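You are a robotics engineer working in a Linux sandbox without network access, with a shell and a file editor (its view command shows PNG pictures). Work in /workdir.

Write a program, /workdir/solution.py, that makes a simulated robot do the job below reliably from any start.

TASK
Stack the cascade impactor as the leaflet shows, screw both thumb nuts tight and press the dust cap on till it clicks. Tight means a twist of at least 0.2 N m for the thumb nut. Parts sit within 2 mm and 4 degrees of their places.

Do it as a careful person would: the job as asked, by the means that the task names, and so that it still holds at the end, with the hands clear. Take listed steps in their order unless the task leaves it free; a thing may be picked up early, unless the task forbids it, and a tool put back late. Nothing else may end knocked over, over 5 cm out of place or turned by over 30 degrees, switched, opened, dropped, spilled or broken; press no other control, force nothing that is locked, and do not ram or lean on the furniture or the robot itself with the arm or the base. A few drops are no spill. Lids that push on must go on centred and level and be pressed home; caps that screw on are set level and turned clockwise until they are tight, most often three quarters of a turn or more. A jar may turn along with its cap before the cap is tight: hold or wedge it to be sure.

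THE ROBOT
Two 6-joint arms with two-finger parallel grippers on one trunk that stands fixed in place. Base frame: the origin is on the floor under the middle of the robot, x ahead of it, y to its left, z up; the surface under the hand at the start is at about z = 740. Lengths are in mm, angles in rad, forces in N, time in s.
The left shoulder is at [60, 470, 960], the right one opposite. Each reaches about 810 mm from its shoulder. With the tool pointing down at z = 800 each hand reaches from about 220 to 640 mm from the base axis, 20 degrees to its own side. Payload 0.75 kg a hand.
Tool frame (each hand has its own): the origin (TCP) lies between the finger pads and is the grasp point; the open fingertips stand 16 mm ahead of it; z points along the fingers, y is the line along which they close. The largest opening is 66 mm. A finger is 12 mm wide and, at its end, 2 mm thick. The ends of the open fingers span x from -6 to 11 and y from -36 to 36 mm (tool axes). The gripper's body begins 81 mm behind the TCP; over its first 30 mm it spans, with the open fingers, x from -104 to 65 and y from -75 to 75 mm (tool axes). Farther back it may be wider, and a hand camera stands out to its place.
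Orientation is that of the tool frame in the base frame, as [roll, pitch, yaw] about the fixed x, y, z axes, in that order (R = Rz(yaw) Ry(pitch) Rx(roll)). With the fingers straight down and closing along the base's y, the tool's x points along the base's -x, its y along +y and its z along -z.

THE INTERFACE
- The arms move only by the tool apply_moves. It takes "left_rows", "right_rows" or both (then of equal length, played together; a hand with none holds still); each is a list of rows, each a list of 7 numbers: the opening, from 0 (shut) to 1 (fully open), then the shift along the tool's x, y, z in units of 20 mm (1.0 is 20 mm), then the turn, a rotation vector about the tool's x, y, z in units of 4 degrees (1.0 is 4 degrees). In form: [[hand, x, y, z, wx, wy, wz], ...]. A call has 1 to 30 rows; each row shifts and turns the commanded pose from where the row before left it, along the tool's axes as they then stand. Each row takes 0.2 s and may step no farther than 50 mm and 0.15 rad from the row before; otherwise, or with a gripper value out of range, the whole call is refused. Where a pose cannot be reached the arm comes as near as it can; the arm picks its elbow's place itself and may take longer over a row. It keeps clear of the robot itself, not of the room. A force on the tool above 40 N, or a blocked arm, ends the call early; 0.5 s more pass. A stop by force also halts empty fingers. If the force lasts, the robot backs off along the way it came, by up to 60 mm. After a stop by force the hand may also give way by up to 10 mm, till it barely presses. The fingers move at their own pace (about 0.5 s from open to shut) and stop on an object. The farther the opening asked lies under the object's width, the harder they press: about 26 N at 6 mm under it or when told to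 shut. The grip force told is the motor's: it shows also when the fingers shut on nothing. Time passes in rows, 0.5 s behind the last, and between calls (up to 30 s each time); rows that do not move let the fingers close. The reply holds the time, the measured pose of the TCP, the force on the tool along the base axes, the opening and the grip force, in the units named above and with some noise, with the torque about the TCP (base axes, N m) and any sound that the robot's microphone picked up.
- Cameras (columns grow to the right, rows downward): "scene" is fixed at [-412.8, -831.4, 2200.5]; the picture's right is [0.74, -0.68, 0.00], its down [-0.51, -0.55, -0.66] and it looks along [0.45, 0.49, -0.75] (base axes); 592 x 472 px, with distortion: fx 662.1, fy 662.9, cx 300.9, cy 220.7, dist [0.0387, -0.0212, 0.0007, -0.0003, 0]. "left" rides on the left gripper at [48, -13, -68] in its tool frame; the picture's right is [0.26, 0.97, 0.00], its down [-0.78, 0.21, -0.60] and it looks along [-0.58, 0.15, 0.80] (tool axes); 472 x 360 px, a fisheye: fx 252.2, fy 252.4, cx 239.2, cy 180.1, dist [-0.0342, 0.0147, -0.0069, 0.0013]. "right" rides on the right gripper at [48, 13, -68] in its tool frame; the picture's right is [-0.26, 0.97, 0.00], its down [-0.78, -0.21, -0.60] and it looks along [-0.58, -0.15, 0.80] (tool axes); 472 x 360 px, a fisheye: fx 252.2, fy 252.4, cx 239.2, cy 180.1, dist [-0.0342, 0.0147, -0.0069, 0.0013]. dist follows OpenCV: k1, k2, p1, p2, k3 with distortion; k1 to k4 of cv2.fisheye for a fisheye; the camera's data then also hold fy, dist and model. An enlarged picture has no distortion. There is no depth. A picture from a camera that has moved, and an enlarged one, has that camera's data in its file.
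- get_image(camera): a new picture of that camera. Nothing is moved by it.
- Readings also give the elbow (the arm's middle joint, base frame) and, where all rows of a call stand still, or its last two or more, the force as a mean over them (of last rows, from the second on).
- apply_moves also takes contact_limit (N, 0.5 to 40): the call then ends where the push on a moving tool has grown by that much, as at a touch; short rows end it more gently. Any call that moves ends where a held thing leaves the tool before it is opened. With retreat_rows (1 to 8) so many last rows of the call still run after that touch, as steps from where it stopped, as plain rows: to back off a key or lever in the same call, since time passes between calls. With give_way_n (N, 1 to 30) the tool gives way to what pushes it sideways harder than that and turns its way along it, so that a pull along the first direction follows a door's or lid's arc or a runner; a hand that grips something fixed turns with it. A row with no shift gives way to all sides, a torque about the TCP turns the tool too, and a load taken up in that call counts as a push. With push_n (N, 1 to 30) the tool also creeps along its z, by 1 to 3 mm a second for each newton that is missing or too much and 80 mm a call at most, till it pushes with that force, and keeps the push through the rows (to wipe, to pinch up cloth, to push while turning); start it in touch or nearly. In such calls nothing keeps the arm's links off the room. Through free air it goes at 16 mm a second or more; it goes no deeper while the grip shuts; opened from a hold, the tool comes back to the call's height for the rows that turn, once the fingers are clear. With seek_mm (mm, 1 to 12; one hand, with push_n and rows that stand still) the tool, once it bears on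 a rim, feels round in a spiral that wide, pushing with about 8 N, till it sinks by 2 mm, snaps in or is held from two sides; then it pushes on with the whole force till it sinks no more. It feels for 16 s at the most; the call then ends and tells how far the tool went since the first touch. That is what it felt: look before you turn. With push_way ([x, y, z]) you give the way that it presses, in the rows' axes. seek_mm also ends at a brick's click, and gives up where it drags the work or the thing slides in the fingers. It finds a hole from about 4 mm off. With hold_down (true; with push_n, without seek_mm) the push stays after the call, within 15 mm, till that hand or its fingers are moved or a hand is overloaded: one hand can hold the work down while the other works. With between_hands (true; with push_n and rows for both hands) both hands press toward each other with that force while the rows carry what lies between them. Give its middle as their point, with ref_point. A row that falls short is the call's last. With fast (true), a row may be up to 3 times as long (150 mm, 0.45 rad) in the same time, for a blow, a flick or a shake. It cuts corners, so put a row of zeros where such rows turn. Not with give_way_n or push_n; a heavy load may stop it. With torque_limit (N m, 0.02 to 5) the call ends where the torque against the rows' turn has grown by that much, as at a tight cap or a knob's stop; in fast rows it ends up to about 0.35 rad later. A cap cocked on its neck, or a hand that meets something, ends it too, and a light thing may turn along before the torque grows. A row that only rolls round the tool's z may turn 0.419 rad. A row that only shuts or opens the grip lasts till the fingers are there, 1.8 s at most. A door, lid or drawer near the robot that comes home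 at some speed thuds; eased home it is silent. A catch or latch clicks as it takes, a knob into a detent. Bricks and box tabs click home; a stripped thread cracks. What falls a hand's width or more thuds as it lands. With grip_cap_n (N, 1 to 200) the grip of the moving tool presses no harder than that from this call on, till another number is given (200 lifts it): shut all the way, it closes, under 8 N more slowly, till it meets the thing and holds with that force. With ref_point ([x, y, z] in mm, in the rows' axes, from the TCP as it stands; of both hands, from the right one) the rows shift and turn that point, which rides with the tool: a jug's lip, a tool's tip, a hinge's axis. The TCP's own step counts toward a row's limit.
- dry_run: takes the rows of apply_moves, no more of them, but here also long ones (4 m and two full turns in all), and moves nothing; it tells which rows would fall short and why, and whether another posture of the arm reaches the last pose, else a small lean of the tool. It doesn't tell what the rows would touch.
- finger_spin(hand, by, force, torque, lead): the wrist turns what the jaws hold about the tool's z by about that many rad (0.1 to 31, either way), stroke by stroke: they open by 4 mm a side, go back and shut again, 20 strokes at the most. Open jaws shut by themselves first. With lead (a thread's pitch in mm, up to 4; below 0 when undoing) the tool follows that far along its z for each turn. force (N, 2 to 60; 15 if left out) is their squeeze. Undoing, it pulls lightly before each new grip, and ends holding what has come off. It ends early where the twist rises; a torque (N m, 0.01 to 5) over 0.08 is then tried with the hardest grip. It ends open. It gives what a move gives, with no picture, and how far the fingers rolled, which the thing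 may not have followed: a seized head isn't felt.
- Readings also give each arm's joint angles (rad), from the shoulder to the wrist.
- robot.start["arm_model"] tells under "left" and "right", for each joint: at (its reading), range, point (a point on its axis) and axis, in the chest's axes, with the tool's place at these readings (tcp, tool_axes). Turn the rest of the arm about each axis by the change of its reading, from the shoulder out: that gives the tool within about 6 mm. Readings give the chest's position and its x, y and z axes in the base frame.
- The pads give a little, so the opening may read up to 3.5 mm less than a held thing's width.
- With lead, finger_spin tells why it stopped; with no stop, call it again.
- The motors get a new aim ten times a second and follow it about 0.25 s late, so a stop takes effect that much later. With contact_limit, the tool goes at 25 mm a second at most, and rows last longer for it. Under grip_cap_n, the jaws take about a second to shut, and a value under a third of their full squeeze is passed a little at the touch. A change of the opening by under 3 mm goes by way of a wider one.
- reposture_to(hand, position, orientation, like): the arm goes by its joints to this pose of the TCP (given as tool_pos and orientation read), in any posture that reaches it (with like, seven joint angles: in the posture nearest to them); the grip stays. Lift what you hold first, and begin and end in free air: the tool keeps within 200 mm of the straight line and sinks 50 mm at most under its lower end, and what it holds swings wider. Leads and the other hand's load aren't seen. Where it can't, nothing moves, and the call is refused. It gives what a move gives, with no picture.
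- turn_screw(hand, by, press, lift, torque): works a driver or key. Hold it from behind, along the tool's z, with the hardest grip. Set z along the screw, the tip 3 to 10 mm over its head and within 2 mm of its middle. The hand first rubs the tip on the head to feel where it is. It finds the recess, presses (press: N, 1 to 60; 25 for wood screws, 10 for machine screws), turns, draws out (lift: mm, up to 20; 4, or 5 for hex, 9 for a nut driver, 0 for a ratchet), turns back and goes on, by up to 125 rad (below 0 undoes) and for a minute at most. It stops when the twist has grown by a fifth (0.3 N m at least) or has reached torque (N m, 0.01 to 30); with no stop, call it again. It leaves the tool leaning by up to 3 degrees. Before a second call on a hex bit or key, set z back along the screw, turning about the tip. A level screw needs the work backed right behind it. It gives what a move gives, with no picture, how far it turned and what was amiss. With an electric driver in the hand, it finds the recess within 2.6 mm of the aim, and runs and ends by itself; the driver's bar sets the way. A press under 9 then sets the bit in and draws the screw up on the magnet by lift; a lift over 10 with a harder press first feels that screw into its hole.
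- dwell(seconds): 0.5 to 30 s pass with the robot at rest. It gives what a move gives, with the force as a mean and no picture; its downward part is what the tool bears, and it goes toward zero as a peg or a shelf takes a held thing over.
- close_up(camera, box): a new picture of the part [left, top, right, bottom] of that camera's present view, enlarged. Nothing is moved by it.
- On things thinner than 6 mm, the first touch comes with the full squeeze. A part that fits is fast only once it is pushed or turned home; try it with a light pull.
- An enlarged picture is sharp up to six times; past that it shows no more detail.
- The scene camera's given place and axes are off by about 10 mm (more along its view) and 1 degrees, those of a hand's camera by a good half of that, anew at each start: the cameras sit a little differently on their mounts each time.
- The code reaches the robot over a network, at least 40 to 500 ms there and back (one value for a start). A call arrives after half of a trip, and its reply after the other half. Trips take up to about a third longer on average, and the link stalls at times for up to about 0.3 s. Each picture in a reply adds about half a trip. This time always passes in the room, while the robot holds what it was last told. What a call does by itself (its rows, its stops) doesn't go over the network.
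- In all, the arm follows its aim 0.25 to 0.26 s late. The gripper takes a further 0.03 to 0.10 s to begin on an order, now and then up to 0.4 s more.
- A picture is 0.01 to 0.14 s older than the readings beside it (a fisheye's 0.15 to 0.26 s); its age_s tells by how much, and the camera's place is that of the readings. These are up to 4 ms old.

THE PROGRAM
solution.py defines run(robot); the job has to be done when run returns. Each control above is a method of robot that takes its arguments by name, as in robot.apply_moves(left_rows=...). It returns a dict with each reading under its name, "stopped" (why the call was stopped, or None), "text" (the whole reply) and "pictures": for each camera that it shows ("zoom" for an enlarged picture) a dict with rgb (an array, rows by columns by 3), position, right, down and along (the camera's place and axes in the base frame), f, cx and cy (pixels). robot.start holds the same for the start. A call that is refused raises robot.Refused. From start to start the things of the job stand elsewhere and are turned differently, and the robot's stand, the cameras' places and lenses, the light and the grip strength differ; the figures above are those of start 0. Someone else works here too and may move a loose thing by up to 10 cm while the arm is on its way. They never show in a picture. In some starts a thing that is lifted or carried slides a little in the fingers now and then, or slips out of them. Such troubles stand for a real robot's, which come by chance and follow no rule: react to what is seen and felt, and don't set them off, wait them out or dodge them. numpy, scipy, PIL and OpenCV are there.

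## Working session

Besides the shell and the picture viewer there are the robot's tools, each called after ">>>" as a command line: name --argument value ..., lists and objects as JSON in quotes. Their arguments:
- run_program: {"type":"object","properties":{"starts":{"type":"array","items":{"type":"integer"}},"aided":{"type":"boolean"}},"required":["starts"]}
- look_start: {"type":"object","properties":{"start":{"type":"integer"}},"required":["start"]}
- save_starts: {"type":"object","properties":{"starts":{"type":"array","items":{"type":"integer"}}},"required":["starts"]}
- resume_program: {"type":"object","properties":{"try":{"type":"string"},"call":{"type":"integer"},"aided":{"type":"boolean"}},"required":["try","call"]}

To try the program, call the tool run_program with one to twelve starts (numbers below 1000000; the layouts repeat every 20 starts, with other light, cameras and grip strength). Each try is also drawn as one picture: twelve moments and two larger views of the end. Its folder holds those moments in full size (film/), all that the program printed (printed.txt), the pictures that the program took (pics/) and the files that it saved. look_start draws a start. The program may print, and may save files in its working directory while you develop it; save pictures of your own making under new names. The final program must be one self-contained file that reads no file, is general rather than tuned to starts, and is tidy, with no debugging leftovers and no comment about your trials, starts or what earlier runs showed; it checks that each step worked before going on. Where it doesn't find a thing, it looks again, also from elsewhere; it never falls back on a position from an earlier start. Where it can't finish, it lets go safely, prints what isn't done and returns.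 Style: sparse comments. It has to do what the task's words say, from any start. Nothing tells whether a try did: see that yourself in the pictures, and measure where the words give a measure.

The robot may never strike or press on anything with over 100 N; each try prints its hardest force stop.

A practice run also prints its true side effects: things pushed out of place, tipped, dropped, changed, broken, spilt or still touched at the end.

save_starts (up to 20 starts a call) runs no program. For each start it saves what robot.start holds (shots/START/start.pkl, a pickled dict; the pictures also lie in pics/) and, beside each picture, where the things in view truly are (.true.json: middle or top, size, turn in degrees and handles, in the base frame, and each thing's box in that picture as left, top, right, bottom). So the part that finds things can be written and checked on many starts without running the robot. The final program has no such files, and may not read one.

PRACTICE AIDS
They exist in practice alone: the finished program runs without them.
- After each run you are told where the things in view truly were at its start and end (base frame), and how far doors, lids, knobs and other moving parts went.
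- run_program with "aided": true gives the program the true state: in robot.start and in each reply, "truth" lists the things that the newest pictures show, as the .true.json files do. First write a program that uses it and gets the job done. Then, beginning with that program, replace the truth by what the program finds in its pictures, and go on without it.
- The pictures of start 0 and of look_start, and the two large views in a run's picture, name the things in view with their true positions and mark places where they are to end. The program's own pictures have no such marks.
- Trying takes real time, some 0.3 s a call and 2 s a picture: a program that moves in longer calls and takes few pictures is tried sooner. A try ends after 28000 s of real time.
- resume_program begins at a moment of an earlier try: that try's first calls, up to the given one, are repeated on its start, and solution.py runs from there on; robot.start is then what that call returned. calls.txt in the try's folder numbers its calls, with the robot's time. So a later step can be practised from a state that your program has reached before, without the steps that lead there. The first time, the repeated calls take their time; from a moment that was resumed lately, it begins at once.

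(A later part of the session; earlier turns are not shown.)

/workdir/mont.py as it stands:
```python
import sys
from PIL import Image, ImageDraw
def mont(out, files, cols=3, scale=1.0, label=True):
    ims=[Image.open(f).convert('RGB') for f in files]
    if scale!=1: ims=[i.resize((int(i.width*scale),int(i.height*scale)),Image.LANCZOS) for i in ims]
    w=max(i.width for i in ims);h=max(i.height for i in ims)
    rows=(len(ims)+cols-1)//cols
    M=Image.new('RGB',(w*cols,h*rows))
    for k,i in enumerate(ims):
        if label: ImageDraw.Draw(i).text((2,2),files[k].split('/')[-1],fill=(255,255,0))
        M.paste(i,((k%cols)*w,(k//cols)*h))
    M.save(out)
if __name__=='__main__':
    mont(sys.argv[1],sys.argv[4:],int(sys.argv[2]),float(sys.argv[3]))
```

>>> run_program --starts '[151,140,142,143,145,147,148,149,152,154,155,157]'

```text
start 151: the program ran to its end; ended at 2075 s after 933 calls; force stops 0; side effects: none; picture: runs/037_start151/film.png
truly, at the start (base frame, mm): impactor base middle [393.0, -24.0, 834.0], turned -71.0 degrees; filter holder middle [420.0, -346.0, 748.0], turned 27.0 degrees; collection plate middle [461.0, -164.0, 748.0], turned 71.0 degrees; jet stage middle [281.0, 342.0, 749.0], turned 134.0 degrees; collection plate middle [314.0, 229.0, 748.0], turned 177.0 degrees; jet stage middle [302.0, -179.0, 749.0], turned -111.0 degrees; collection plate middle [275.0, 140.0, 748.0], turned 116.0 degrees; jet stage middle [580.0, 258.0, 749.0], turned 139.0 degrees; collection plate middle [371.0, 123.0, 748.0], turned 112.0 degrees; jet stage middle [521.0, -281.0, 749.0], turned -92.0 degrees; inlet cone middle [467.0, 134.0, 767.0], turned -87.0 degrees; yoke bar middle [263.0, 24.0, 744.0], turned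 84.0 degrees; thumb nut middle [592.0, -300.0, 747.0], turned 115.0 degrees; thumb nut middle [425.0, -238.0, 747.0], turned 24.0 degrees; dust cap middle [257.0, -332.0, 748.0], turned 165.0 degrees; leaflet middle [583.0, -30.0, 888.0], turned -90.0 degrees
truly, at the end (base frame, mm): impactor base middle [391.0, -25.0, 834.0], turned -73.0 degrees; filter holder middle [392.0, -25.0, 783.0], turned 79.0 degrees; collection plate middle [392.0, -24.0, 794.0], turned 81.0 degrees; jet stage middle [392.0, -25.0, 806.0], turned 29.0 degrees; collection plate middle [390.0, -25.0, 844.0], turned 113.0 degrees; jet stage middle [391.0, -25.0, 831.0], turned -19.0 degrees; collection plate middle [391.0, -25.0, 869.0], turned 47.0 degrees; jet stage middle [390.0, -25.0, 856.0], turned 69.0 degrees; collection plate middle [392.0, -25.0, 819.0], turned 102.0 degrees; jet stage middle [391.0, -25.0, 881.0], turned -13.0 degrees; inlet cone middle [391.0, -26.0, 913.0], turned -87.0 degrees; yoke bar middle [391.0, -25.0, 913.0], turned 106.0 degrees; thumb nut middle [405.0, -71.0, 925.0], turned 101.0 degrees; thumb nut middle [378.0, 21.0, 925.0], turned 66.0 degrees; dust cap middle [391.0, -26.0, 938.0], turned -36.0 degrees; impinger head middle [322.0, 720.0, 803.0], turned -90.0 degrees
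Setback: left arm: stopped in row 1 (left hand): the held thing left the tool; the commanded pose is now the measured one
The impactor is stacked, both nuts are tight and the cap is on.

start 140: the program ran to its end; ended at 2034 s after 907 calls; force stops 0; side effects: none; picture: runs/037_start140/film.png
truly, at the start (base frame, mm): impactor base middle [441.0, 63.0, 834.0], turned -88.0 degrees; filter holder middle [566.0, -339.0, 748.0], turned -139.0 degrees; collection plate middle [363.0, -236.0, 748.0], turned 32.0 degrees; jet stage middle [497.0, 300.0, 749.0], turned -19.0 degrees; collection plate middle [438.0, 184.0, 748.0], turned -95.0 degrees; jet stage middle [296.0, -61.0, 749.0], turned -5.0 degrees; collection plate middle [270.0, 242.0, 748.0], turned -176.0 degrees; jet stage middle [340.0, 203.0, 749.0], turned -87.0 degrees; collection plate middle [302.0, 73.0, 748.0], turned 170.0 degrees; jet stage middle [376.0, -347.0, 749.0], turned 7.0 degrees; inlet cone middle [402.0, 333.0, 767.0], turned -3.0 degrees; yoke bar middle [410.0, -120.0, 744.0], turned -37.0 degrees; thumb nut middle [489.0, -417.0, 747.0], turned 107.0 degrees; thumb nut middle [264.0, -233.0, 747.0], turned 154.0 degrees; dust cap middle [454.0, -216.0, 748.0], turned 80.0 degrees; leaflet middle [575.0, -32.0, 888.0], turned -89.0 degrees
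truly, at the end (base frame, mm): impactor base middle [440.0, 63.0, 834.0], turned -90.0 degrees; filter holder middle [440.0, 63.0, 783.0], turned -139.0 degrees; collection plate middle [441.0, 64.0, 794.0], turned 95.0 degrees; jet stage middle [440.0, 64.0, 806.0], turned -61.0 degrees; collection plate middle [440.0, 63.0, 819.0], turned -100.0 degrees; jet stage middle [440.0, 63.0, 831.0], turned 1.0 degrees; collection plate middle [440.0, 63.0, 843.0], turned 76.0 degrees; jet stage middle [440.0, 63.0, 856.0], turned -139.0 degrees; collection plate middle [440.0, 63.0, 868.0], turned 103.0 degrees; jet stage middle [440.0, 63.0, 881.0], turned 64.0 degrees; inlet cone middle [440.0, 63.0, 913.0], turned -34.0 degrees; yoke bar middle [440.0, 62.0, 913.0], turned -90.0 degrees; thumb nut middle [440.0, 111.0, 925.0], turned 146.0 degrees; thumb nut middle [440.0, 15.0, 925.0], turned 36.0 degrees; dust cap middle [440.0, 63.0, 938.0], turned 139.0 degrees
Setback: the green stage is not where it was
The impactor is stacked, both nuts are tight and the cap is on.

start 142: the program ran to its end; ended at 1941 s after 899 calls; force stops 0; side effects: none; picture: runs/037_start142/film.png
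truly, at the start (base frame, mm): impactor base middle [378.0, 24.0, 834.0], turned -153.0 degrees; filter holder middle [209.0, -167.0, 748.0], turned -61.0 degrees; collection plate middle [233.0, -289.0, 748.0], turned -90.0 degrees; jet stage middle [360.0, 392.0, 749.0], turned -71.0 degrees; collection plate middle [366.0, 300.0, 748.0], turned -166.0 degrees; jet stage middle [376.0, -346.0, 749.0], turned -100.0 degrees; collection plate middle [343.0, 196.0, 748.0], turned -93.0 degrees; jet stage middle [276.0, 325.0, 749.0], turned 89.0 degrees; collection plate middle [235.0, 184.0, 748.0], turned 152.0 degrees; jet stage middle [333.0, -159.0, 749.0], turned 44.0 degrees; inlet cone middle [491.0, 274.0, 767.0], turned 176.0 degrees; yoke bar middle [234.0, 67.0, 744.0], turned 62.0 degrees; thumb nut middle [378.0, -238.0, 747.0], turned -138.0 degrees; thumb nut middle [444.0, -242.0, 747.0], turned -144.0 degrees; dust cap middle [277.0, -87.0, 748.0], turned -70.0 degrees; leaflet middle [533.0, 20.0, 888.0], turned -90.0 degrees
truly, at the end (base frame, mm): impactor base middle [374.0, 28.0, 834.0], turned -153.0 degrees; filter holder middle [374.0, 27.0, 783.0], turned 177.0 degrees; collection plate middle [374.0, 28.0, 868.0], turned -140.0 degrees; jet stage middle [373.0, 28.0, 806.0], turned -54.0 degrees; collection plate middle [373.0, 28.0, 819.0], turned -140.0 degrees; jet stage middle [373.0, 28.0, 831.0], turned 52.0 degrees; collection plate middle [373.0, 28.0, 843.0], turned -63.0 degrees; jet stage middle [374.0, 28.0, 856.0], turned 132.0 degrees; collection plate middle [374.0, 28.0, 794.0], turned -142.0 degrees; jet stage middle [374.0, 27.0, 881.0], turned 29.0 degrees; inlet cone middle [374.0, 27.0, 913.0], turned 179.0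 degrees; yoke bar middle [375.0, 27.0, 913.0], turned 27.0 degrees; thumb nut middle [331.0, 6.0, 925.0], turned -96.0 degrees; thumb nut middle [417.0, 49.0, 925.0], turned -115.0 degrees; dust cap middle [374.0, 27.0, 938.0], turned -39.0 degrees; impinger head middle [272.0, 770.0, 803.0], turned -90.0 degrees
The impactor is stacked, both nuts are tight and the cap is on.

start 143: the program ran to its end; ended at 1916 s after 862 calls; force stops 0; side effects: none; picture: runs/037_start143/film.png
truly, at the start (base frame, mm): impactor base middle [434.0, -97.0, 834.0], turned -90.0 degrees; filter holder middle [401.0, -299.0, 748.0], turned -162.0 degrees; collection plate middle [428.0, 25.0, 748.0], turned -83.0 degrees; jet stage middle [537.0, 185.0, 749.0], turned -93.0 degrees; collection plate middle [332.0, -30.0, 748.0], turned -97.0 degrees; jet stage middle [366.0, -460.0, 749.0], turned 37.0 degrees; collection plate middle [431.0, 161.0, 748.0], turned -117.0 degrees; jet stage middle [306.0, 269.0, 749.0], turned 5.0 degrees; collection plate middle [258.0, 61.0, 748.0], turned -5.0 degrees; jet stage middle [313.0, -179.0, 749.0], turned -157.0 degrees; inlet cone middle [296.0, 146.0, 767.0], turned 85.0 degrees; yoke bar middle [254.0, -51.0, 744.0], turned -85.0 degrees; thumb nut middle [542.0, -340.0, 747.0], turned -9.0 degrees; thumb nut middle [336.0, -251.0, 747.0], turned 65.0 degrees; dust cap middle [487.0, -236.0, 748.0], turned -110.0 degrees; leaflet middle [586.0, -81.0, 888.0], turned -89.0 degrees
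truly, at the end (base frame, mm): impactor base middle [432.0, -96.0, 834.0], turned -90.0 degrees; filter holder middle [433.0, -96.0, 783.0], turned -105.0 degrees; collection plate middle [433.0, -95.0, 794.0], turned -84.0 degrees; jet stage middle [433.0, -95.0, 806.0], turned -112.0 degrees; collection plate middle [433.0, -96.0, 843.0], turned -66.0 degrees; jet stage middle [434.0, -95.0, 831.0], turned 106.0 degrees; collection plate middle [434.0, -95.0, 819.0], turned 178.0 degrees; jet stage middle [433.0, -96.0, 856.0], turned -42.0 degrees; collection plate middle [433.0, -96.0, 868.0], turned -65.0 degrees; jet stage middle [433.0, -95.0, 881.0], turned -86.0 degrees; inlet cone middle [432.0, -96.0, 913.0], turned -4.0 degrees; yoke bar middle [432.0, -95.0, 913.0], turned -90.0 degrees; thumb nut middle [432.0, -144.0, 925.0], turned 46.0 degrees; thumb nut middle [433.0, -48.0, 925.0], turned 41.0 degrees; dust cap middle [432.0, -96.0, 938.0], turned -108.0 degrees
Setback: the thumb nut is not where it was
The impactor is stacked, both nuts are tight and the cap is on.

start 145: the program ran to its end; ended at 2528 s after 1089 calls; force stops 0; side effects: none; picture: runs/037_start145/film.png
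truly, at the start (base frame, mm): impactor base middle [497.0, -2.0, 834.0], turned -99.0 degrees; filter holder middle [517.0, -155.0, 748.0], turned -103.0 degrees; collection plate middle [332.0, -165.0, 748.0], turned 16.0 degrees; jet stage middle [540.0, 382.0, 749.0], turned 95.0 degrees; collection plate middle [511.0, 275.0, 748.0], turned 114.0 degrees; jet stage middle [403.0, -270.0, 749.0], turned -24.0 degrees; collection plate middle [385.0, -85.0, 748.0], turned -16.0 degrees; jet stage middle [432.0, 378.0, 749.0], turned -173.0 degrees; collection plate middle [342.0, 234.0, 748.0], turned 49.0 degrees; jet stage middle [317.0, -303.0, 749.0], turned 48.0 degrees; inlet cone middle [529.0, 166.0, 767.0], turned 77.0 degrees; yoke bar middle [359.0, 72.0, 744.0], turned 27.0 degrees; thumb nut middle [406.0, -355.0, 747.0], turned 160.0 degrees; thumb nut middle [422.0, -165.0, 747.0], turned -12.0 degrees; dust cap middle [476.0, -322.0, 748.0], turned 96.0 degrees; leaflet middle [640.0, 0.0, 888.0], turned -90.0 degrees
truly, at the end (base frame, mm): impactor base middle [500.0, -2.0, 834.0], turned -100.0 degrees; filter holder middle [500.0, -2.0, 783.0], turned -97.0 degrees; collection plate middle [500.0, -2.0, 844.0], turned 71.0 degrees; jet stage middle [500.0, -2.0, 806.0], turned 53.0 degrees; collection plate middle [500.0, -3.0, 819.0], turned 75.0 degrees; jet stage middle [500.0, -3.0, 831.0], turned 41.0 degrees; collection plate middle [500.0, -2.0, 794.0], turned 16.0 degrees; jet stage middle [499.0, -2.0, 856.0], turned 107.0 degrees; collection plate middle [500.0, -2.0, 869.0], turned -23.0 degrees; jet stage middle [499.0, -2.0, 881.0], turned 115.0 degrees; inlet cone middle [499.0, -2.0, 913.0], turned 55.0 degrees; yoke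 bar middle [500.0, -2.0, 913.0], turned 80.0 degrees; thumb nut middle [508.0, 45.0, 925.0], turned -148.0 degrees; thumb nut middle [492.0, -49.0, 925.0], turned 2.0 degrees; dust cap middle [500.0, -2.0, 939.0], turned 151.0 degrees
Setback: left arm: stopped in row 15 (left hand): the held thing left the tool; the commanded pose is now the measured one
Setback: the dust cap does not click
The impactor is stacked, both nuts are tight and the cap is on.

start 147: the program ran to its end; ended at 1780 s after 854 calls; force stops 0; side effects: none; picture: runs/037_start147/film.png
truly, at the start (base frame, mm): impactor base middle [422.0, 72.0, 834.0], turned -9.0 degrees; filter holder middle [405.0, -168.0, 748.0], turned -96.0 degrees; collection plate middle [449.0, -53.0, 748.0], turned -163.0 degrees; jet stage middle [426.0, 292.0, 749.0], turned 49.0 degrees; collection plate middle [455.0, 396.0, 748.0], turned -30.0 degrees; jet stage middle [412.0, -285.0, 749.0], turned 165.0 degrees; collection plate middle [353.0, 419.0, 748.0], turned -87.0 degrees; jet stage middle [420.0, 209.0, 749.0], turned -173.0 degrees; collection plate middle [345.0, 213.0, 748.0], turned 170.0 degrees; jet stage middle [509.0, -257.0, 749.0], turned 41.0 degrees; inlet cone middle [282.0, 296.0, 767.0], turned -127.0 degrees; yoke bar middle [252.0, 95.0, 744.0], turned -93.0 degrees; thumb nut middle [341.0, -184.0, 747.0], turned -125.0 degrees; thumb nut middle [274.0, -227.0, 747.0], turned -143.0 degrees; dust cap middle [372.0, -76.0, 748.0], turned 70.0 degrees; leaflet middle [574.0, 94.0, 888.0], turned -90.0 degrees
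truly, at the end (base frame, mm): impactor base middle [428.0, 77.0, 834.0], turned -14.0 degrees; filter holder middle [428.0, 76.0, 783.0], turned -144.0 degrees; collection plate middle [428.0, 76.0, 843.0], turned -168.0 degrees; jet stage middle [429.0, 76.0, 806.0], turned 37.0 degrees; collection plate middle [428.0, 76.0, 794.0], turned -43.0 degrees; jet stage middle [428.0, 76.0, 831.0], turned 120.0 degrees; collection plate middle [428.0, 76.0, 819.0], turned -83.0 degrees; jet stage middle [428.0, 77.0, 856.0], turned 176.0 degrees; collection plate middle [428.0, 77.0, 868.0], turned -172.0 degrees; jet stage middle [428.0, 77.0, 881.0], turned 57.0 degrees; inlet cone middle [428.0, 77.0, 913.0], turned -99.0 degrees; yoke bar middle [427.0, 76.0, 913.0], turned -14.0 degrees; thumb nut middle [381.0, 88.0, 925.0], turned -112.0 degrees; thumb nut middle [474.0, 65.0, 925.0], turned 137.0 degrees; dust cap middle [428.0, 77.0, 938.0], turned 81.0 degrees; leaflet middle [574.0, 94.0, 888.0], turned -90.0 degrees
Setback: the thumb nut is not where it was
The impactor is stacked, both nuts are tight and the cap is on.

start 148: the program ran to its end; ended at 2095 s after 1000 calls; force stops 0; side effects: none; picture: runs/037_start148/film.png
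truly, at the start (base frame, mm): impactor base middle [415.0, -28.0, 834.0], turned 101.0 degrees; filter holder middle [582.0, -264.0, 748.0], turned -49.0 degrees; collection plate middle [482.0, -192.0, 748.0], turned -89.0 degrees; jet stage middle [554.0, 347.0, 749.0], turned -34.0 degrees; collection plate middle [457.0, 369.0, 748.0], turned 92.0 degrees; jet stage middle [328.0, -239.0, 749.0], turned 82.0 degrees; collection plate middle [368.0, 131.0, 748.0], turned 20.0 degrees; jet stage middle [334.0, 300.0, 749.0], turned -100.0 degrees; collection plate middle [284.0, 121.0, 748.0], turned 151.0 degrees; jet stage middle [409.0, -191.0, 749.0], turned 157.0 degrees; inlet cone middle [482.0, 193.0, 767.0], turned -89.0 degrees; yoke bar middle [302.0, 2.0, 744.0], turned -106.0 degrees; thumb nut middle [253.0, -321.0, 747.0], turned -164.0 degrees; thumb nut middle [335.0, -144.0, 747.0], turned 68.0 degrees; dust cap middle [457.0, -386.0, 748.0], turned 154.0 degrees; leaflet middle [583.0, 20.0, 888.0], turned -90.0 degrees
truly, at the end (base frame, mm): impactor base middle [417.0, -27.0, 834.0], turned 102.0 degrees; filter holder middle [417.0, -26.0, 783.0], turned -46.0 degrees; collection plate middle [417.0, -26.0, 843.0], turned -66.0 degrees; jet stage middle [418.0, -27.0, 806.0], turned -43.0 degrees; collection plate middle [417.0, -27.0, 794.0], turned 37.0 degrees; jet stage middle [417.0, -26.0, 831.0], turned 157.0 degrees; collection plate middle [417.0, -27.0, 819.0], turned -7.0 degrees; jet stage middle [416.0, -26.0, 856.0], turned 151.0 degrees; collection plate middle [416.0, -27.0, 868.0], turned 81.0 degrees; jet stage middle [416.0, -26.0, 881.0], turned 178.0 degrees; inlet cone middle [416.0, -26.0, 913.0], turned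 -113.0 degrees; yoke bar middle [416.0, -26.0, 913.0], turned -79.0 degrees; thumb nut middle [426.0, -74.0, 925.0], turned 127.0 degrees; thumb nut middle [407.0, 20.0, 925.0], turned -2.0 degrees; dust cap middle [416.0, -26.0, 938.0], turned -105.0 degrees
Setback: left arm: stopped in row 10 (left hand): the held thing left the tool; the commanded pose is now the measured one
Setback: the thumb nut is not where it was
The impactor is stacked, both nuts are tight and the cap is on.

start 149: the program ran to its end; ended at 1859 s after 877 calls; force stops 0; side effects: none; picture: runs/037_start149/film.png
truly, at the start (base frame, mm): impactor base middle [403.0, -23.0, 834.0], turned 99.0 degrees; filter holder middle [418.0, -409.0, 748.0], turned -99.0 degrees; collection plate middle [301.0, -298.0, 748.0], turned -72.0 degrees; jet stage middle [505.0, 287.0, 749.0], turned -154.0 degrees; collection plate middle [450.0, 178.0, 748.0], turned 16.0 degrees; jet stage middle [307.0, -205.0, 749.0], turned -166.0 degrees; collection plate middle [395.0, 99.0, 748.0], turned -94.0 degrees; jet stage middle [377.0, 266.0, 749.0], turned -59.0 degrees; collection plate middle [281.0, 32.0, 748.0], turned -119.0 degrees; jet stage middle [387.0, -221.0, 749.0], turned 3.0 degrees; inlet cone middle [471.0, -196.0, 767.0], turned 5.0 degrees; yoke bar middle [288.0, -85.0, 744.0], turned -122.0 degrees; thumb nut middle [387.0, -322.0, 747.0], turned 166.0 degrees; thumb nut middle [463.0, -268.0, 747.0], turned 116.0 degrees; dust cap middle [436.0, -140.0, 748.0], turned -169.0 degrees; leaflet middle [583.0, -30.0, 888.0], turned -90.0 degrees
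truly, at the end (base frame, mm): impactor base middle [406.0, -24.0, 834.0], turned 100.0 degrees; filter holder middle [406.0, -24.0, 783.0], turned -5.0 degrees; collection plate middle [406.0, -24.0, 844.0], turned 21.0 degrees; jet stage middle [407.0, -24.0, 806.0], turned 174.0 degrees; collection plate middle [407.0, -24.0, 794.0], turned 8.0 degrees; jet stage middle [406.0, -24.0, 831.0], turned -70.0 degrees; collection plate middle [407.0, -24.0, 819.0], turned -86.0 degrees; jet stage middle [407.0, -24.0, 856.0], turned -112.0 degrees; collection plate middle [407.0, -24.0, 869.0], turned -158.0 degrees; jet stage middle [406.0, -24.0, 881.0], turned 23.0 degrees; inlet cone middle [406.0, -24.0, 913.0], turned 41.0 degrees; yoke bar middle [406.0, -24.0, 913.0], turned -80.0 degrees; thumb nut middle [414.0, -72.0, 925.0], turned 134.0 degrees; thumb nut middle [398.0, 23.0, 925.0], turned 177.0 degrees; dust cap middle [406.0, -24.0, 938.0], turned -161.0 degrees; impinger head middle [322.0, 720.0, 803.0], turned -90.0 degrees
Setback: right arm: stopped in row 10 (right hand): the held thing left the tool; the commanded pose is now the measured one
The impactor is stacked, both nuts are tight and the cap is on.

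start 152: the program ran to its end; ended at 1676 s after 864 calls; force stops 0; side effects: none; picture: runs/037_start152/film.png
truly, at the start (base frame, mm): impactor base middle [423.0, -27.0, 834.0], turned 175.0 degrees; filter holder middle [288.0, -344.0, 748.0], turned 145.0 degrees; collection plate middle [441.0, -184.0, 748.0], turned -50.0 degrees; jet stage middle [476.0, 326.0, 749.0], turned 177.0 degrees; collection plate middle [415.0, 131.0, 748.0], turned -105.0 degrees; jet stage middle [311.0, 81.0, 749.0], turned -133.0 degrees; collection plate middle [393.0, 320.0, 748.0], turned -38.0 degrees; jet stage middle [367.0, 223.0, 749.0], turned -88.0 degrees; collection plate middle [302.0, 305.0, 748.0], turned -40.0 degrees; jet stage middle [427.0, -312.0, 749.0], turned 65.0 degrees; inlet cone middle [490.0, 130.0, 767.0], turned -90.0 degrees; yoke bar middle [304.0, -204.0, 744.0], turned -64.0 degrees; thumb nut middle [424.0, -423.0, 747.0], turned 11.0 degrees; thumb nut middle [536.0, -328.0, 747.0], turned 101.0 degrees; dust cap middle [285.0, -34.0, 748.0], turned 178.0 degrees; leaflet middle [583.0, -30.0, 888.0], turned -90.0 degrees
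truly, at the end (base frame, mm): impactor base middle [425.0, -36.0, 834.0], turned 169.0 degrees; filter holder middle [426.0, -36.0, 783.0], turned 97.0 degrees; collection plate middle [426.0, -36.0, 794.0], turned -30.0 degrees; jet stage middle [426.0, -36.0, 806.0], turned 174.0 degrees; collection plate middle [425.0, -35.0, 868.0], turned -76.0 degrees; jet stage middle [426.0, -36.0, 831.0], turned -132.0 degrees; collection plate middle [427.0, -36.0, 819.0], turned -23.0 degrees; jet stage middle [426.0, -35.0, 856.0], turned -63.0 degrees; collection plate middle [426.0, -35.0, 843.0], turned -2.0 degrees; jet stage middle [425.0, -35.0, 881.0], turned 82.0 degrees; inlet cone middle [425.0, -36.0, 913.0], turned -95.0 degrees; yoke bar middle [425.0, -36.0, 913.0], turned -11.0 degrees; thumb nut middle [472.0, -45.0, 925.0], turned 92.0 degrees; thumb nut middle [378.0, -27.0, 925.0], turned 96.0 degrees; dust cap middle [425.0, -36.0, 939.0], turned 157.0 degrees; head stand middle [235.0, 720.0, 788.0], turned 0.0 degrees
Setback: the collection plate is not where it was
The impactor is stacked, both nuts are tight and the cap is on.

start 154: the program ran to its end; ended at 1840 s after 856 calls; force stops 0; side effects: none; picture: runs/037_start154/film.png
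truly, at the start (base frame, mm): impactor base middle [404.0, 26.0, 834.0], turned -56.0 degrees; filter holder middle [537.0, -419.0, 748.0], turned 146.0 degrees; collection plate middle [445.0, -219.0, 748.0], turned 2.0 degrees; jet stage middle [538.0, 175.0, 749.0], turned 171.0 degrees; collection plate middle [414.0, 166.0, 748.0], turned 102.0 degrees; jet stage middle [417.0, -317.0, 749.0], turned 36.0 degrees; collection plate middle [247.0, 61.0, 748.0], turned -8.0 degrees; jet stage middle [291.0, 248.0, 749.0], turned -130.0 degrees; collection plate middle [305.0, 156.0, 748.0], turned -102.0 degrees; jet stage middle [286.0, -259.0, 749.0], turned 28.0 degrees; inlet cone middle [492.0, 256.0, 767.0], turned -41.0 degrees; yoke bar middle [295.0, -80.0, 744.0], turned -90.0 degrees; thumb nut middle [241.0, -45.0, 747.0], turned 17.0 degrees; thumb nut middle [347.0, -126.0, 747.0], turned 58.0 degrees; dust cap middle [424.0, -92.0, 748.0], turned -164.0 degrees; leaflet middle [583.0, -80.0, 888.0], turned -90.0 degrees
truly, at the end (base frame, mm): impactor base middle [401.0, 25.0, 834.0], turned -59.0 degrees; filter holder middle [401.0, 26.0, 783.0], turned -152.0 degrees; collection plate middle [402.0, 26.0, 794.0], turned 44.0 degrees; jet stage middle [402.0, 27.0, 806.0], turned 121.0 degrees; collection plate middle [402.0, 26.0, 843.0], turned 128.0 degrees; jet stage middle [401.0, 26.0, 831.0], turned 113.0 degrees; collection plate middle [402.0, 25.0, 868.0], turned -76.0 degrees; jet stage middle [402.0, 26.0, 856.0], turned 173.0 degrees; collection plate middle [402.0, 26.0, 819.0], turned -138.0 degrees; jet stage middle [402.0, 25.0, 881.0], turned 144.0 degrees; inlet cone middle [402.0, 26.0, 913.0], turned -59.0 degrees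; yoke bar middle [402.0, 25.0, 913.0], turned -59.0 degrees; thumb nut middle [377.0, 67.0, 925.0], turned 91.0 degrees; thumb nut middle [426.0, -16.0, 925.0], turned -13.0 degrees; dust cap middle [402.0, 26.0, 938.0], turned -142.0 degrees; impinger head middle [322.0, 670.0, 803.0], turned -90.0 degrees
The impactor is stacked, both nuts are tight and the cap is on.

start 155: the program ran to its end; ended at 1972 s after 984 calls; force stops 0; side effects: none; picture: runs/037_start155/film.png
truly, at the start (base frame, mm): impactor base middle [454.0, -31.0, 834.0], turned -74.0 degrees; filter holder middle [418.0, -176.0, 748.0], turned 36.0 degrees; collection plate middle [618.0, -303.0, 748.0], turned -169.0 degrees; jet stage middle [517.0, 243.0, 749.0], turned 86.0 degrees; collection plate middle [493.0, 379.0, 748.0], turned -14.0 degrees; jet stage middle [311.0, -66.0, 749.0], turned 65.0 degrees; collection plate middle [396.0, 388.0, 748.0], turned 87.0 degrees; jet stage middle [413.0, 259.0, 749.0], turned 30.0 degrees; collection plate middle [328.0, 195.0, 748.0], turned -127.0 degrees; jet stage middle [480.0, -282.0, 749.0], turned 52.0 degrees; inlet cone middle [582.0, 349.0, 767.0], turned -93.0 degrees; yoke bar middle [337.0, 51.0, 744.0], turned 92.0 degrees; thumb nut middle [625.0, -212.0, 747.0], turned -30.0 degrees; thumb nut middle [406.0, -263.0, 747.0], turned -140.0 degrees; dust cap middle [431.0, 102.0, 748.0], turned -99.0 degrees; leaflet middle [634.0, 51.0, 888.0], turned -90.0 degrees
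truly, at the end (base frame, mm): impactor base middle [454.0, -27.0, 834.0], turned -75.0 degrees; filter holder middle [455.0, -27.0, 783.0], turned 63.0 degrees; collection plate middle [455.0, -28.0, 794.0], turned -124.0 degrees; jet stage middle [455.0, -28.0, 806.0], turned 47.0 degrees; collection plate middle [455.0, -28.0, 819.0], turned -84.0 degrees; jet stage middle [454.0, -28.0, 831.0], turned 103.0 degrees; collection plate middle [454.0, -28.0, 843.0], turned 43.0 degrees; jet stage middle [454.0, -27.0, 856.0], turned -20.0 degrees; collection plate middle [454.0, -27.0, 868.0], turned 179.0 degrees; jet stage middle [454.0, -27.0, 881.0], turned 92.0 degrees; inlet cone middle [454.0, -28.0, 913.0], turned -124.0 degrees; yoke bar middle [454.0, -27.0, 913.0], turned 105.0 degrees; thumb nut middle [467.0, -74.0, 925.0], turned -31.0 degrees; thumb nut middle [442.0, 19.0, 925.0], turned -139.0 degrees; dust cap middle [454.0, -28.0, 938.0], turned -145.0 degrees; impinger head middle [314.0, 770.0, 803.0], turned 90.0 degrees
The impactor is stacked, both nuts are tight and the cap is on.

start 157: the program ran to its end; ended at 2283 s after 1143 calls; force stops 0; side effects: none; picture: runs/037_start157/film.png
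truly, at the start (base frame, mm): impactor base middle [479.0, -62.0, 834.0], turned -92.0 degrees; filter holder middle [372.0, -202.0, 748.0], turned 49.0 degrees; collection plate middle [507.0, -219.0, 748.0], turned 78.0 degrees; jet stage middle [620.0, 255.0, 749.0], turned -151.0 degrees; collection plate middle [339.0, 225.0, 748.0], turned 77.0 degrees; jet stage middle [340.0, -312.0, 749.0], turned 16.0 degrees; collection plate middle [433.0, 116.0, 748.0], turned -168.0 degrees; jet stage middle [471.0, 249.0, 749.0], turned -72.0 degrees; collection plate middle [313.0, 139.0, 748.0], turned -37.0 degrees; jet stage middle [419.0, -330.0, 749.0], turned -76.0 degrees; inlet cone middle [540.0, 80.0, 767.0], turned -90.0 degrees; yoke bar middle [317.0, -84.0, 744.0], turned -90.0 degrees; thumb nut middle [395.0, 24.0, 747.0], turned -69.0 degrees; thumb nut middle [494.0, -445.0, 747.0], turned -89.0 degrees; dust cap middle [424.0, -488.0, 748.0], turned -14.0 degrees; leaflet middle [640.0, -70.0, 888.0], turned -90.0 degrees
truly, at the end (base frame, mm): impactor base middle [468.0, -57.0, 834.0], turned -98.0 degrees; filter holder middle [468.0, -57.0, 783.0], turned 81.0 degrees; collection plate middle [468.0, -57.0, 794.0], turned 80.0 degrees; jet stage middle [468.0, -57.0, 806.0], turned -178.0 degrees; collection plate middle [469.0, -58.0, 844.0], turned 5.0 degrees; jet stage middle [469.0, -58.0, 831.0], turned 75.0 degrees; collection plate middle [469.0, -57.0, 819.0], turned 159.0 degrees; jet stage middle [468.0, -58.0, 856.0], turned -135.0 degrees; collection plate middle [468.0, -58.0, 869.0], turned -108.0 degrees; jet stage middle [468.0, -58.0, 881.0], turned -57.0 degrees; inlet cone middle [467.0, -58.0, 913.0], turned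 -123.0 degrees; yoke bar middle [468.0, -57.0, 913.0], turned -99.0 degrees; thumb nut middle [474.0, -10.0, 925.0], turned -64.0 degrees; dust cap middle [467.0, -58.0, 938.0], turned 94.0 degrees; head stand middle [285.0, 670.0, 788.0], turned 0.0 degrees
Setback: left arm: stopped in row 10 (left hand): the held thing left the tool; the commanded pose is now the measured one
Setback: the inlet cone does not go in
The impactor is stacked, both nuts are tight and the cap is on.
```

```bash
cd /workdir && P=runs/037_start157/pics; Q=runs/037_start145/pics; python mont.py tmp/a.png 3 1.0 $(ls $P/*.png | sed 's/.*\///' | sort -n | tail -3 | sed "s|^|$P/|") $(ls $Q/*.png | sed 's/.*\///' | sort -n | tail -3 | sed "s|^|$Q/|"); cmp solution.py tmp/sol_037.py && cmp solution.py runs/037_start157/solution.py && echo same
```

```text
same
```

View /workdir/runs/037_start157/film.png

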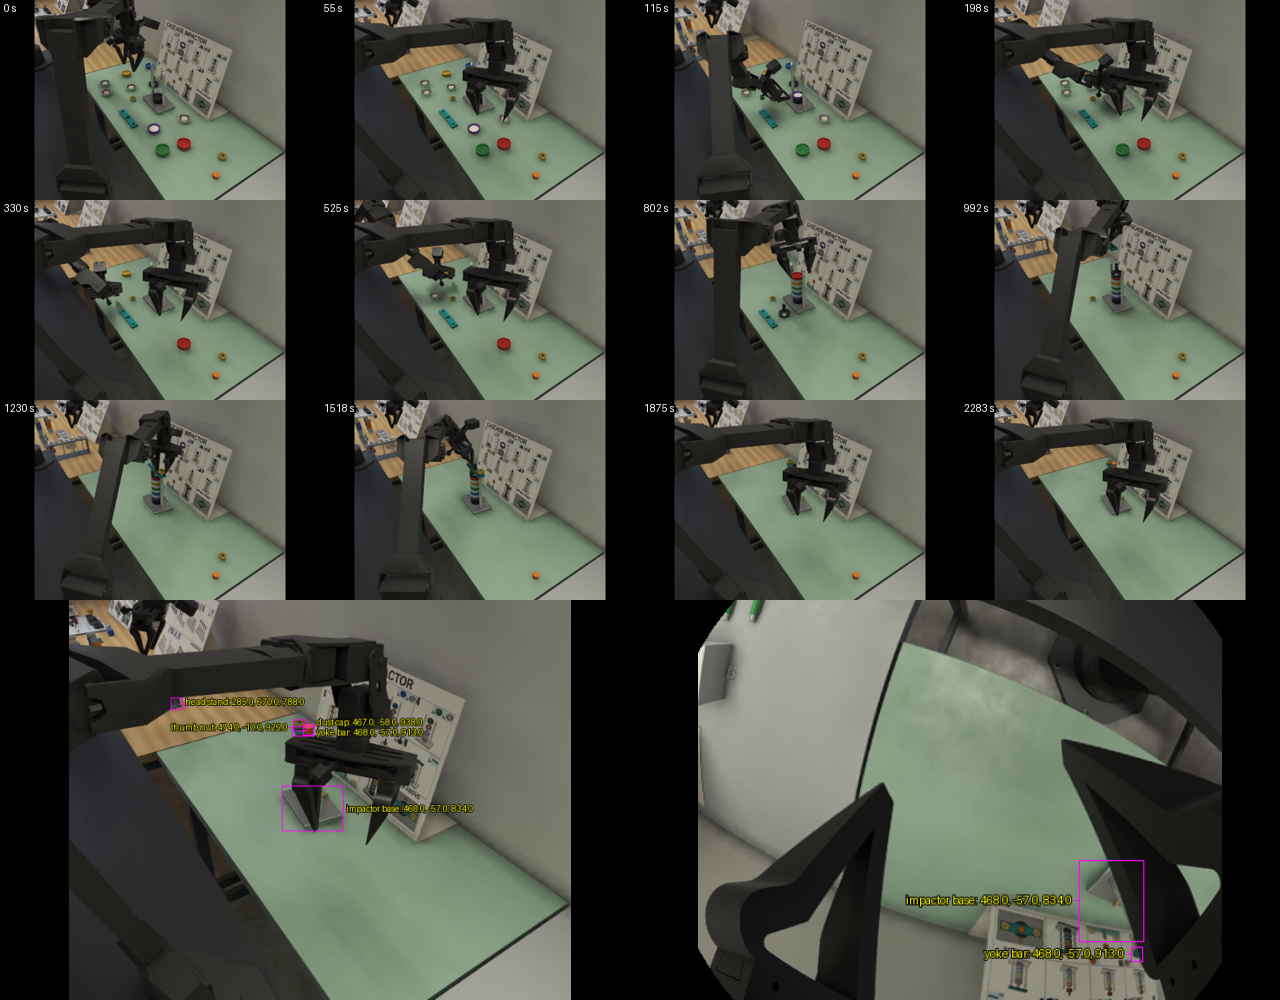

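View /workdir/tmp/a.png

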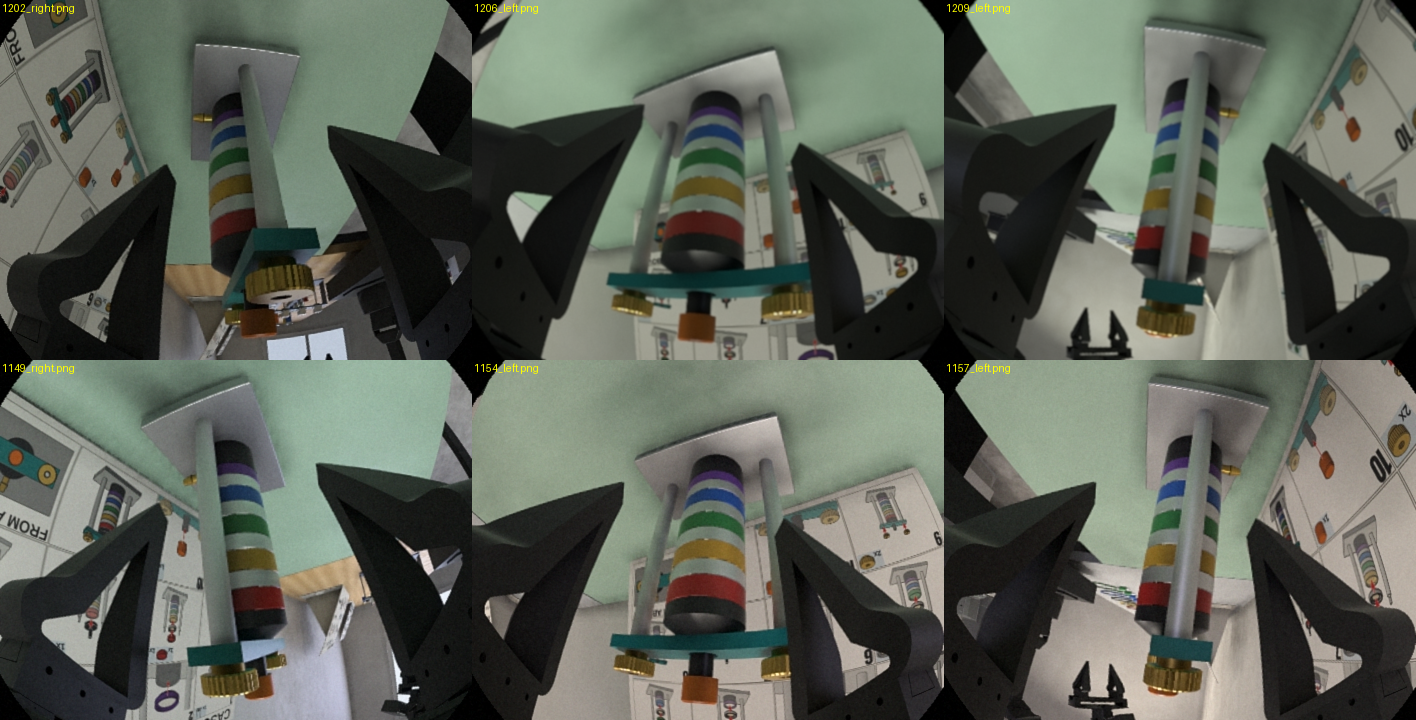

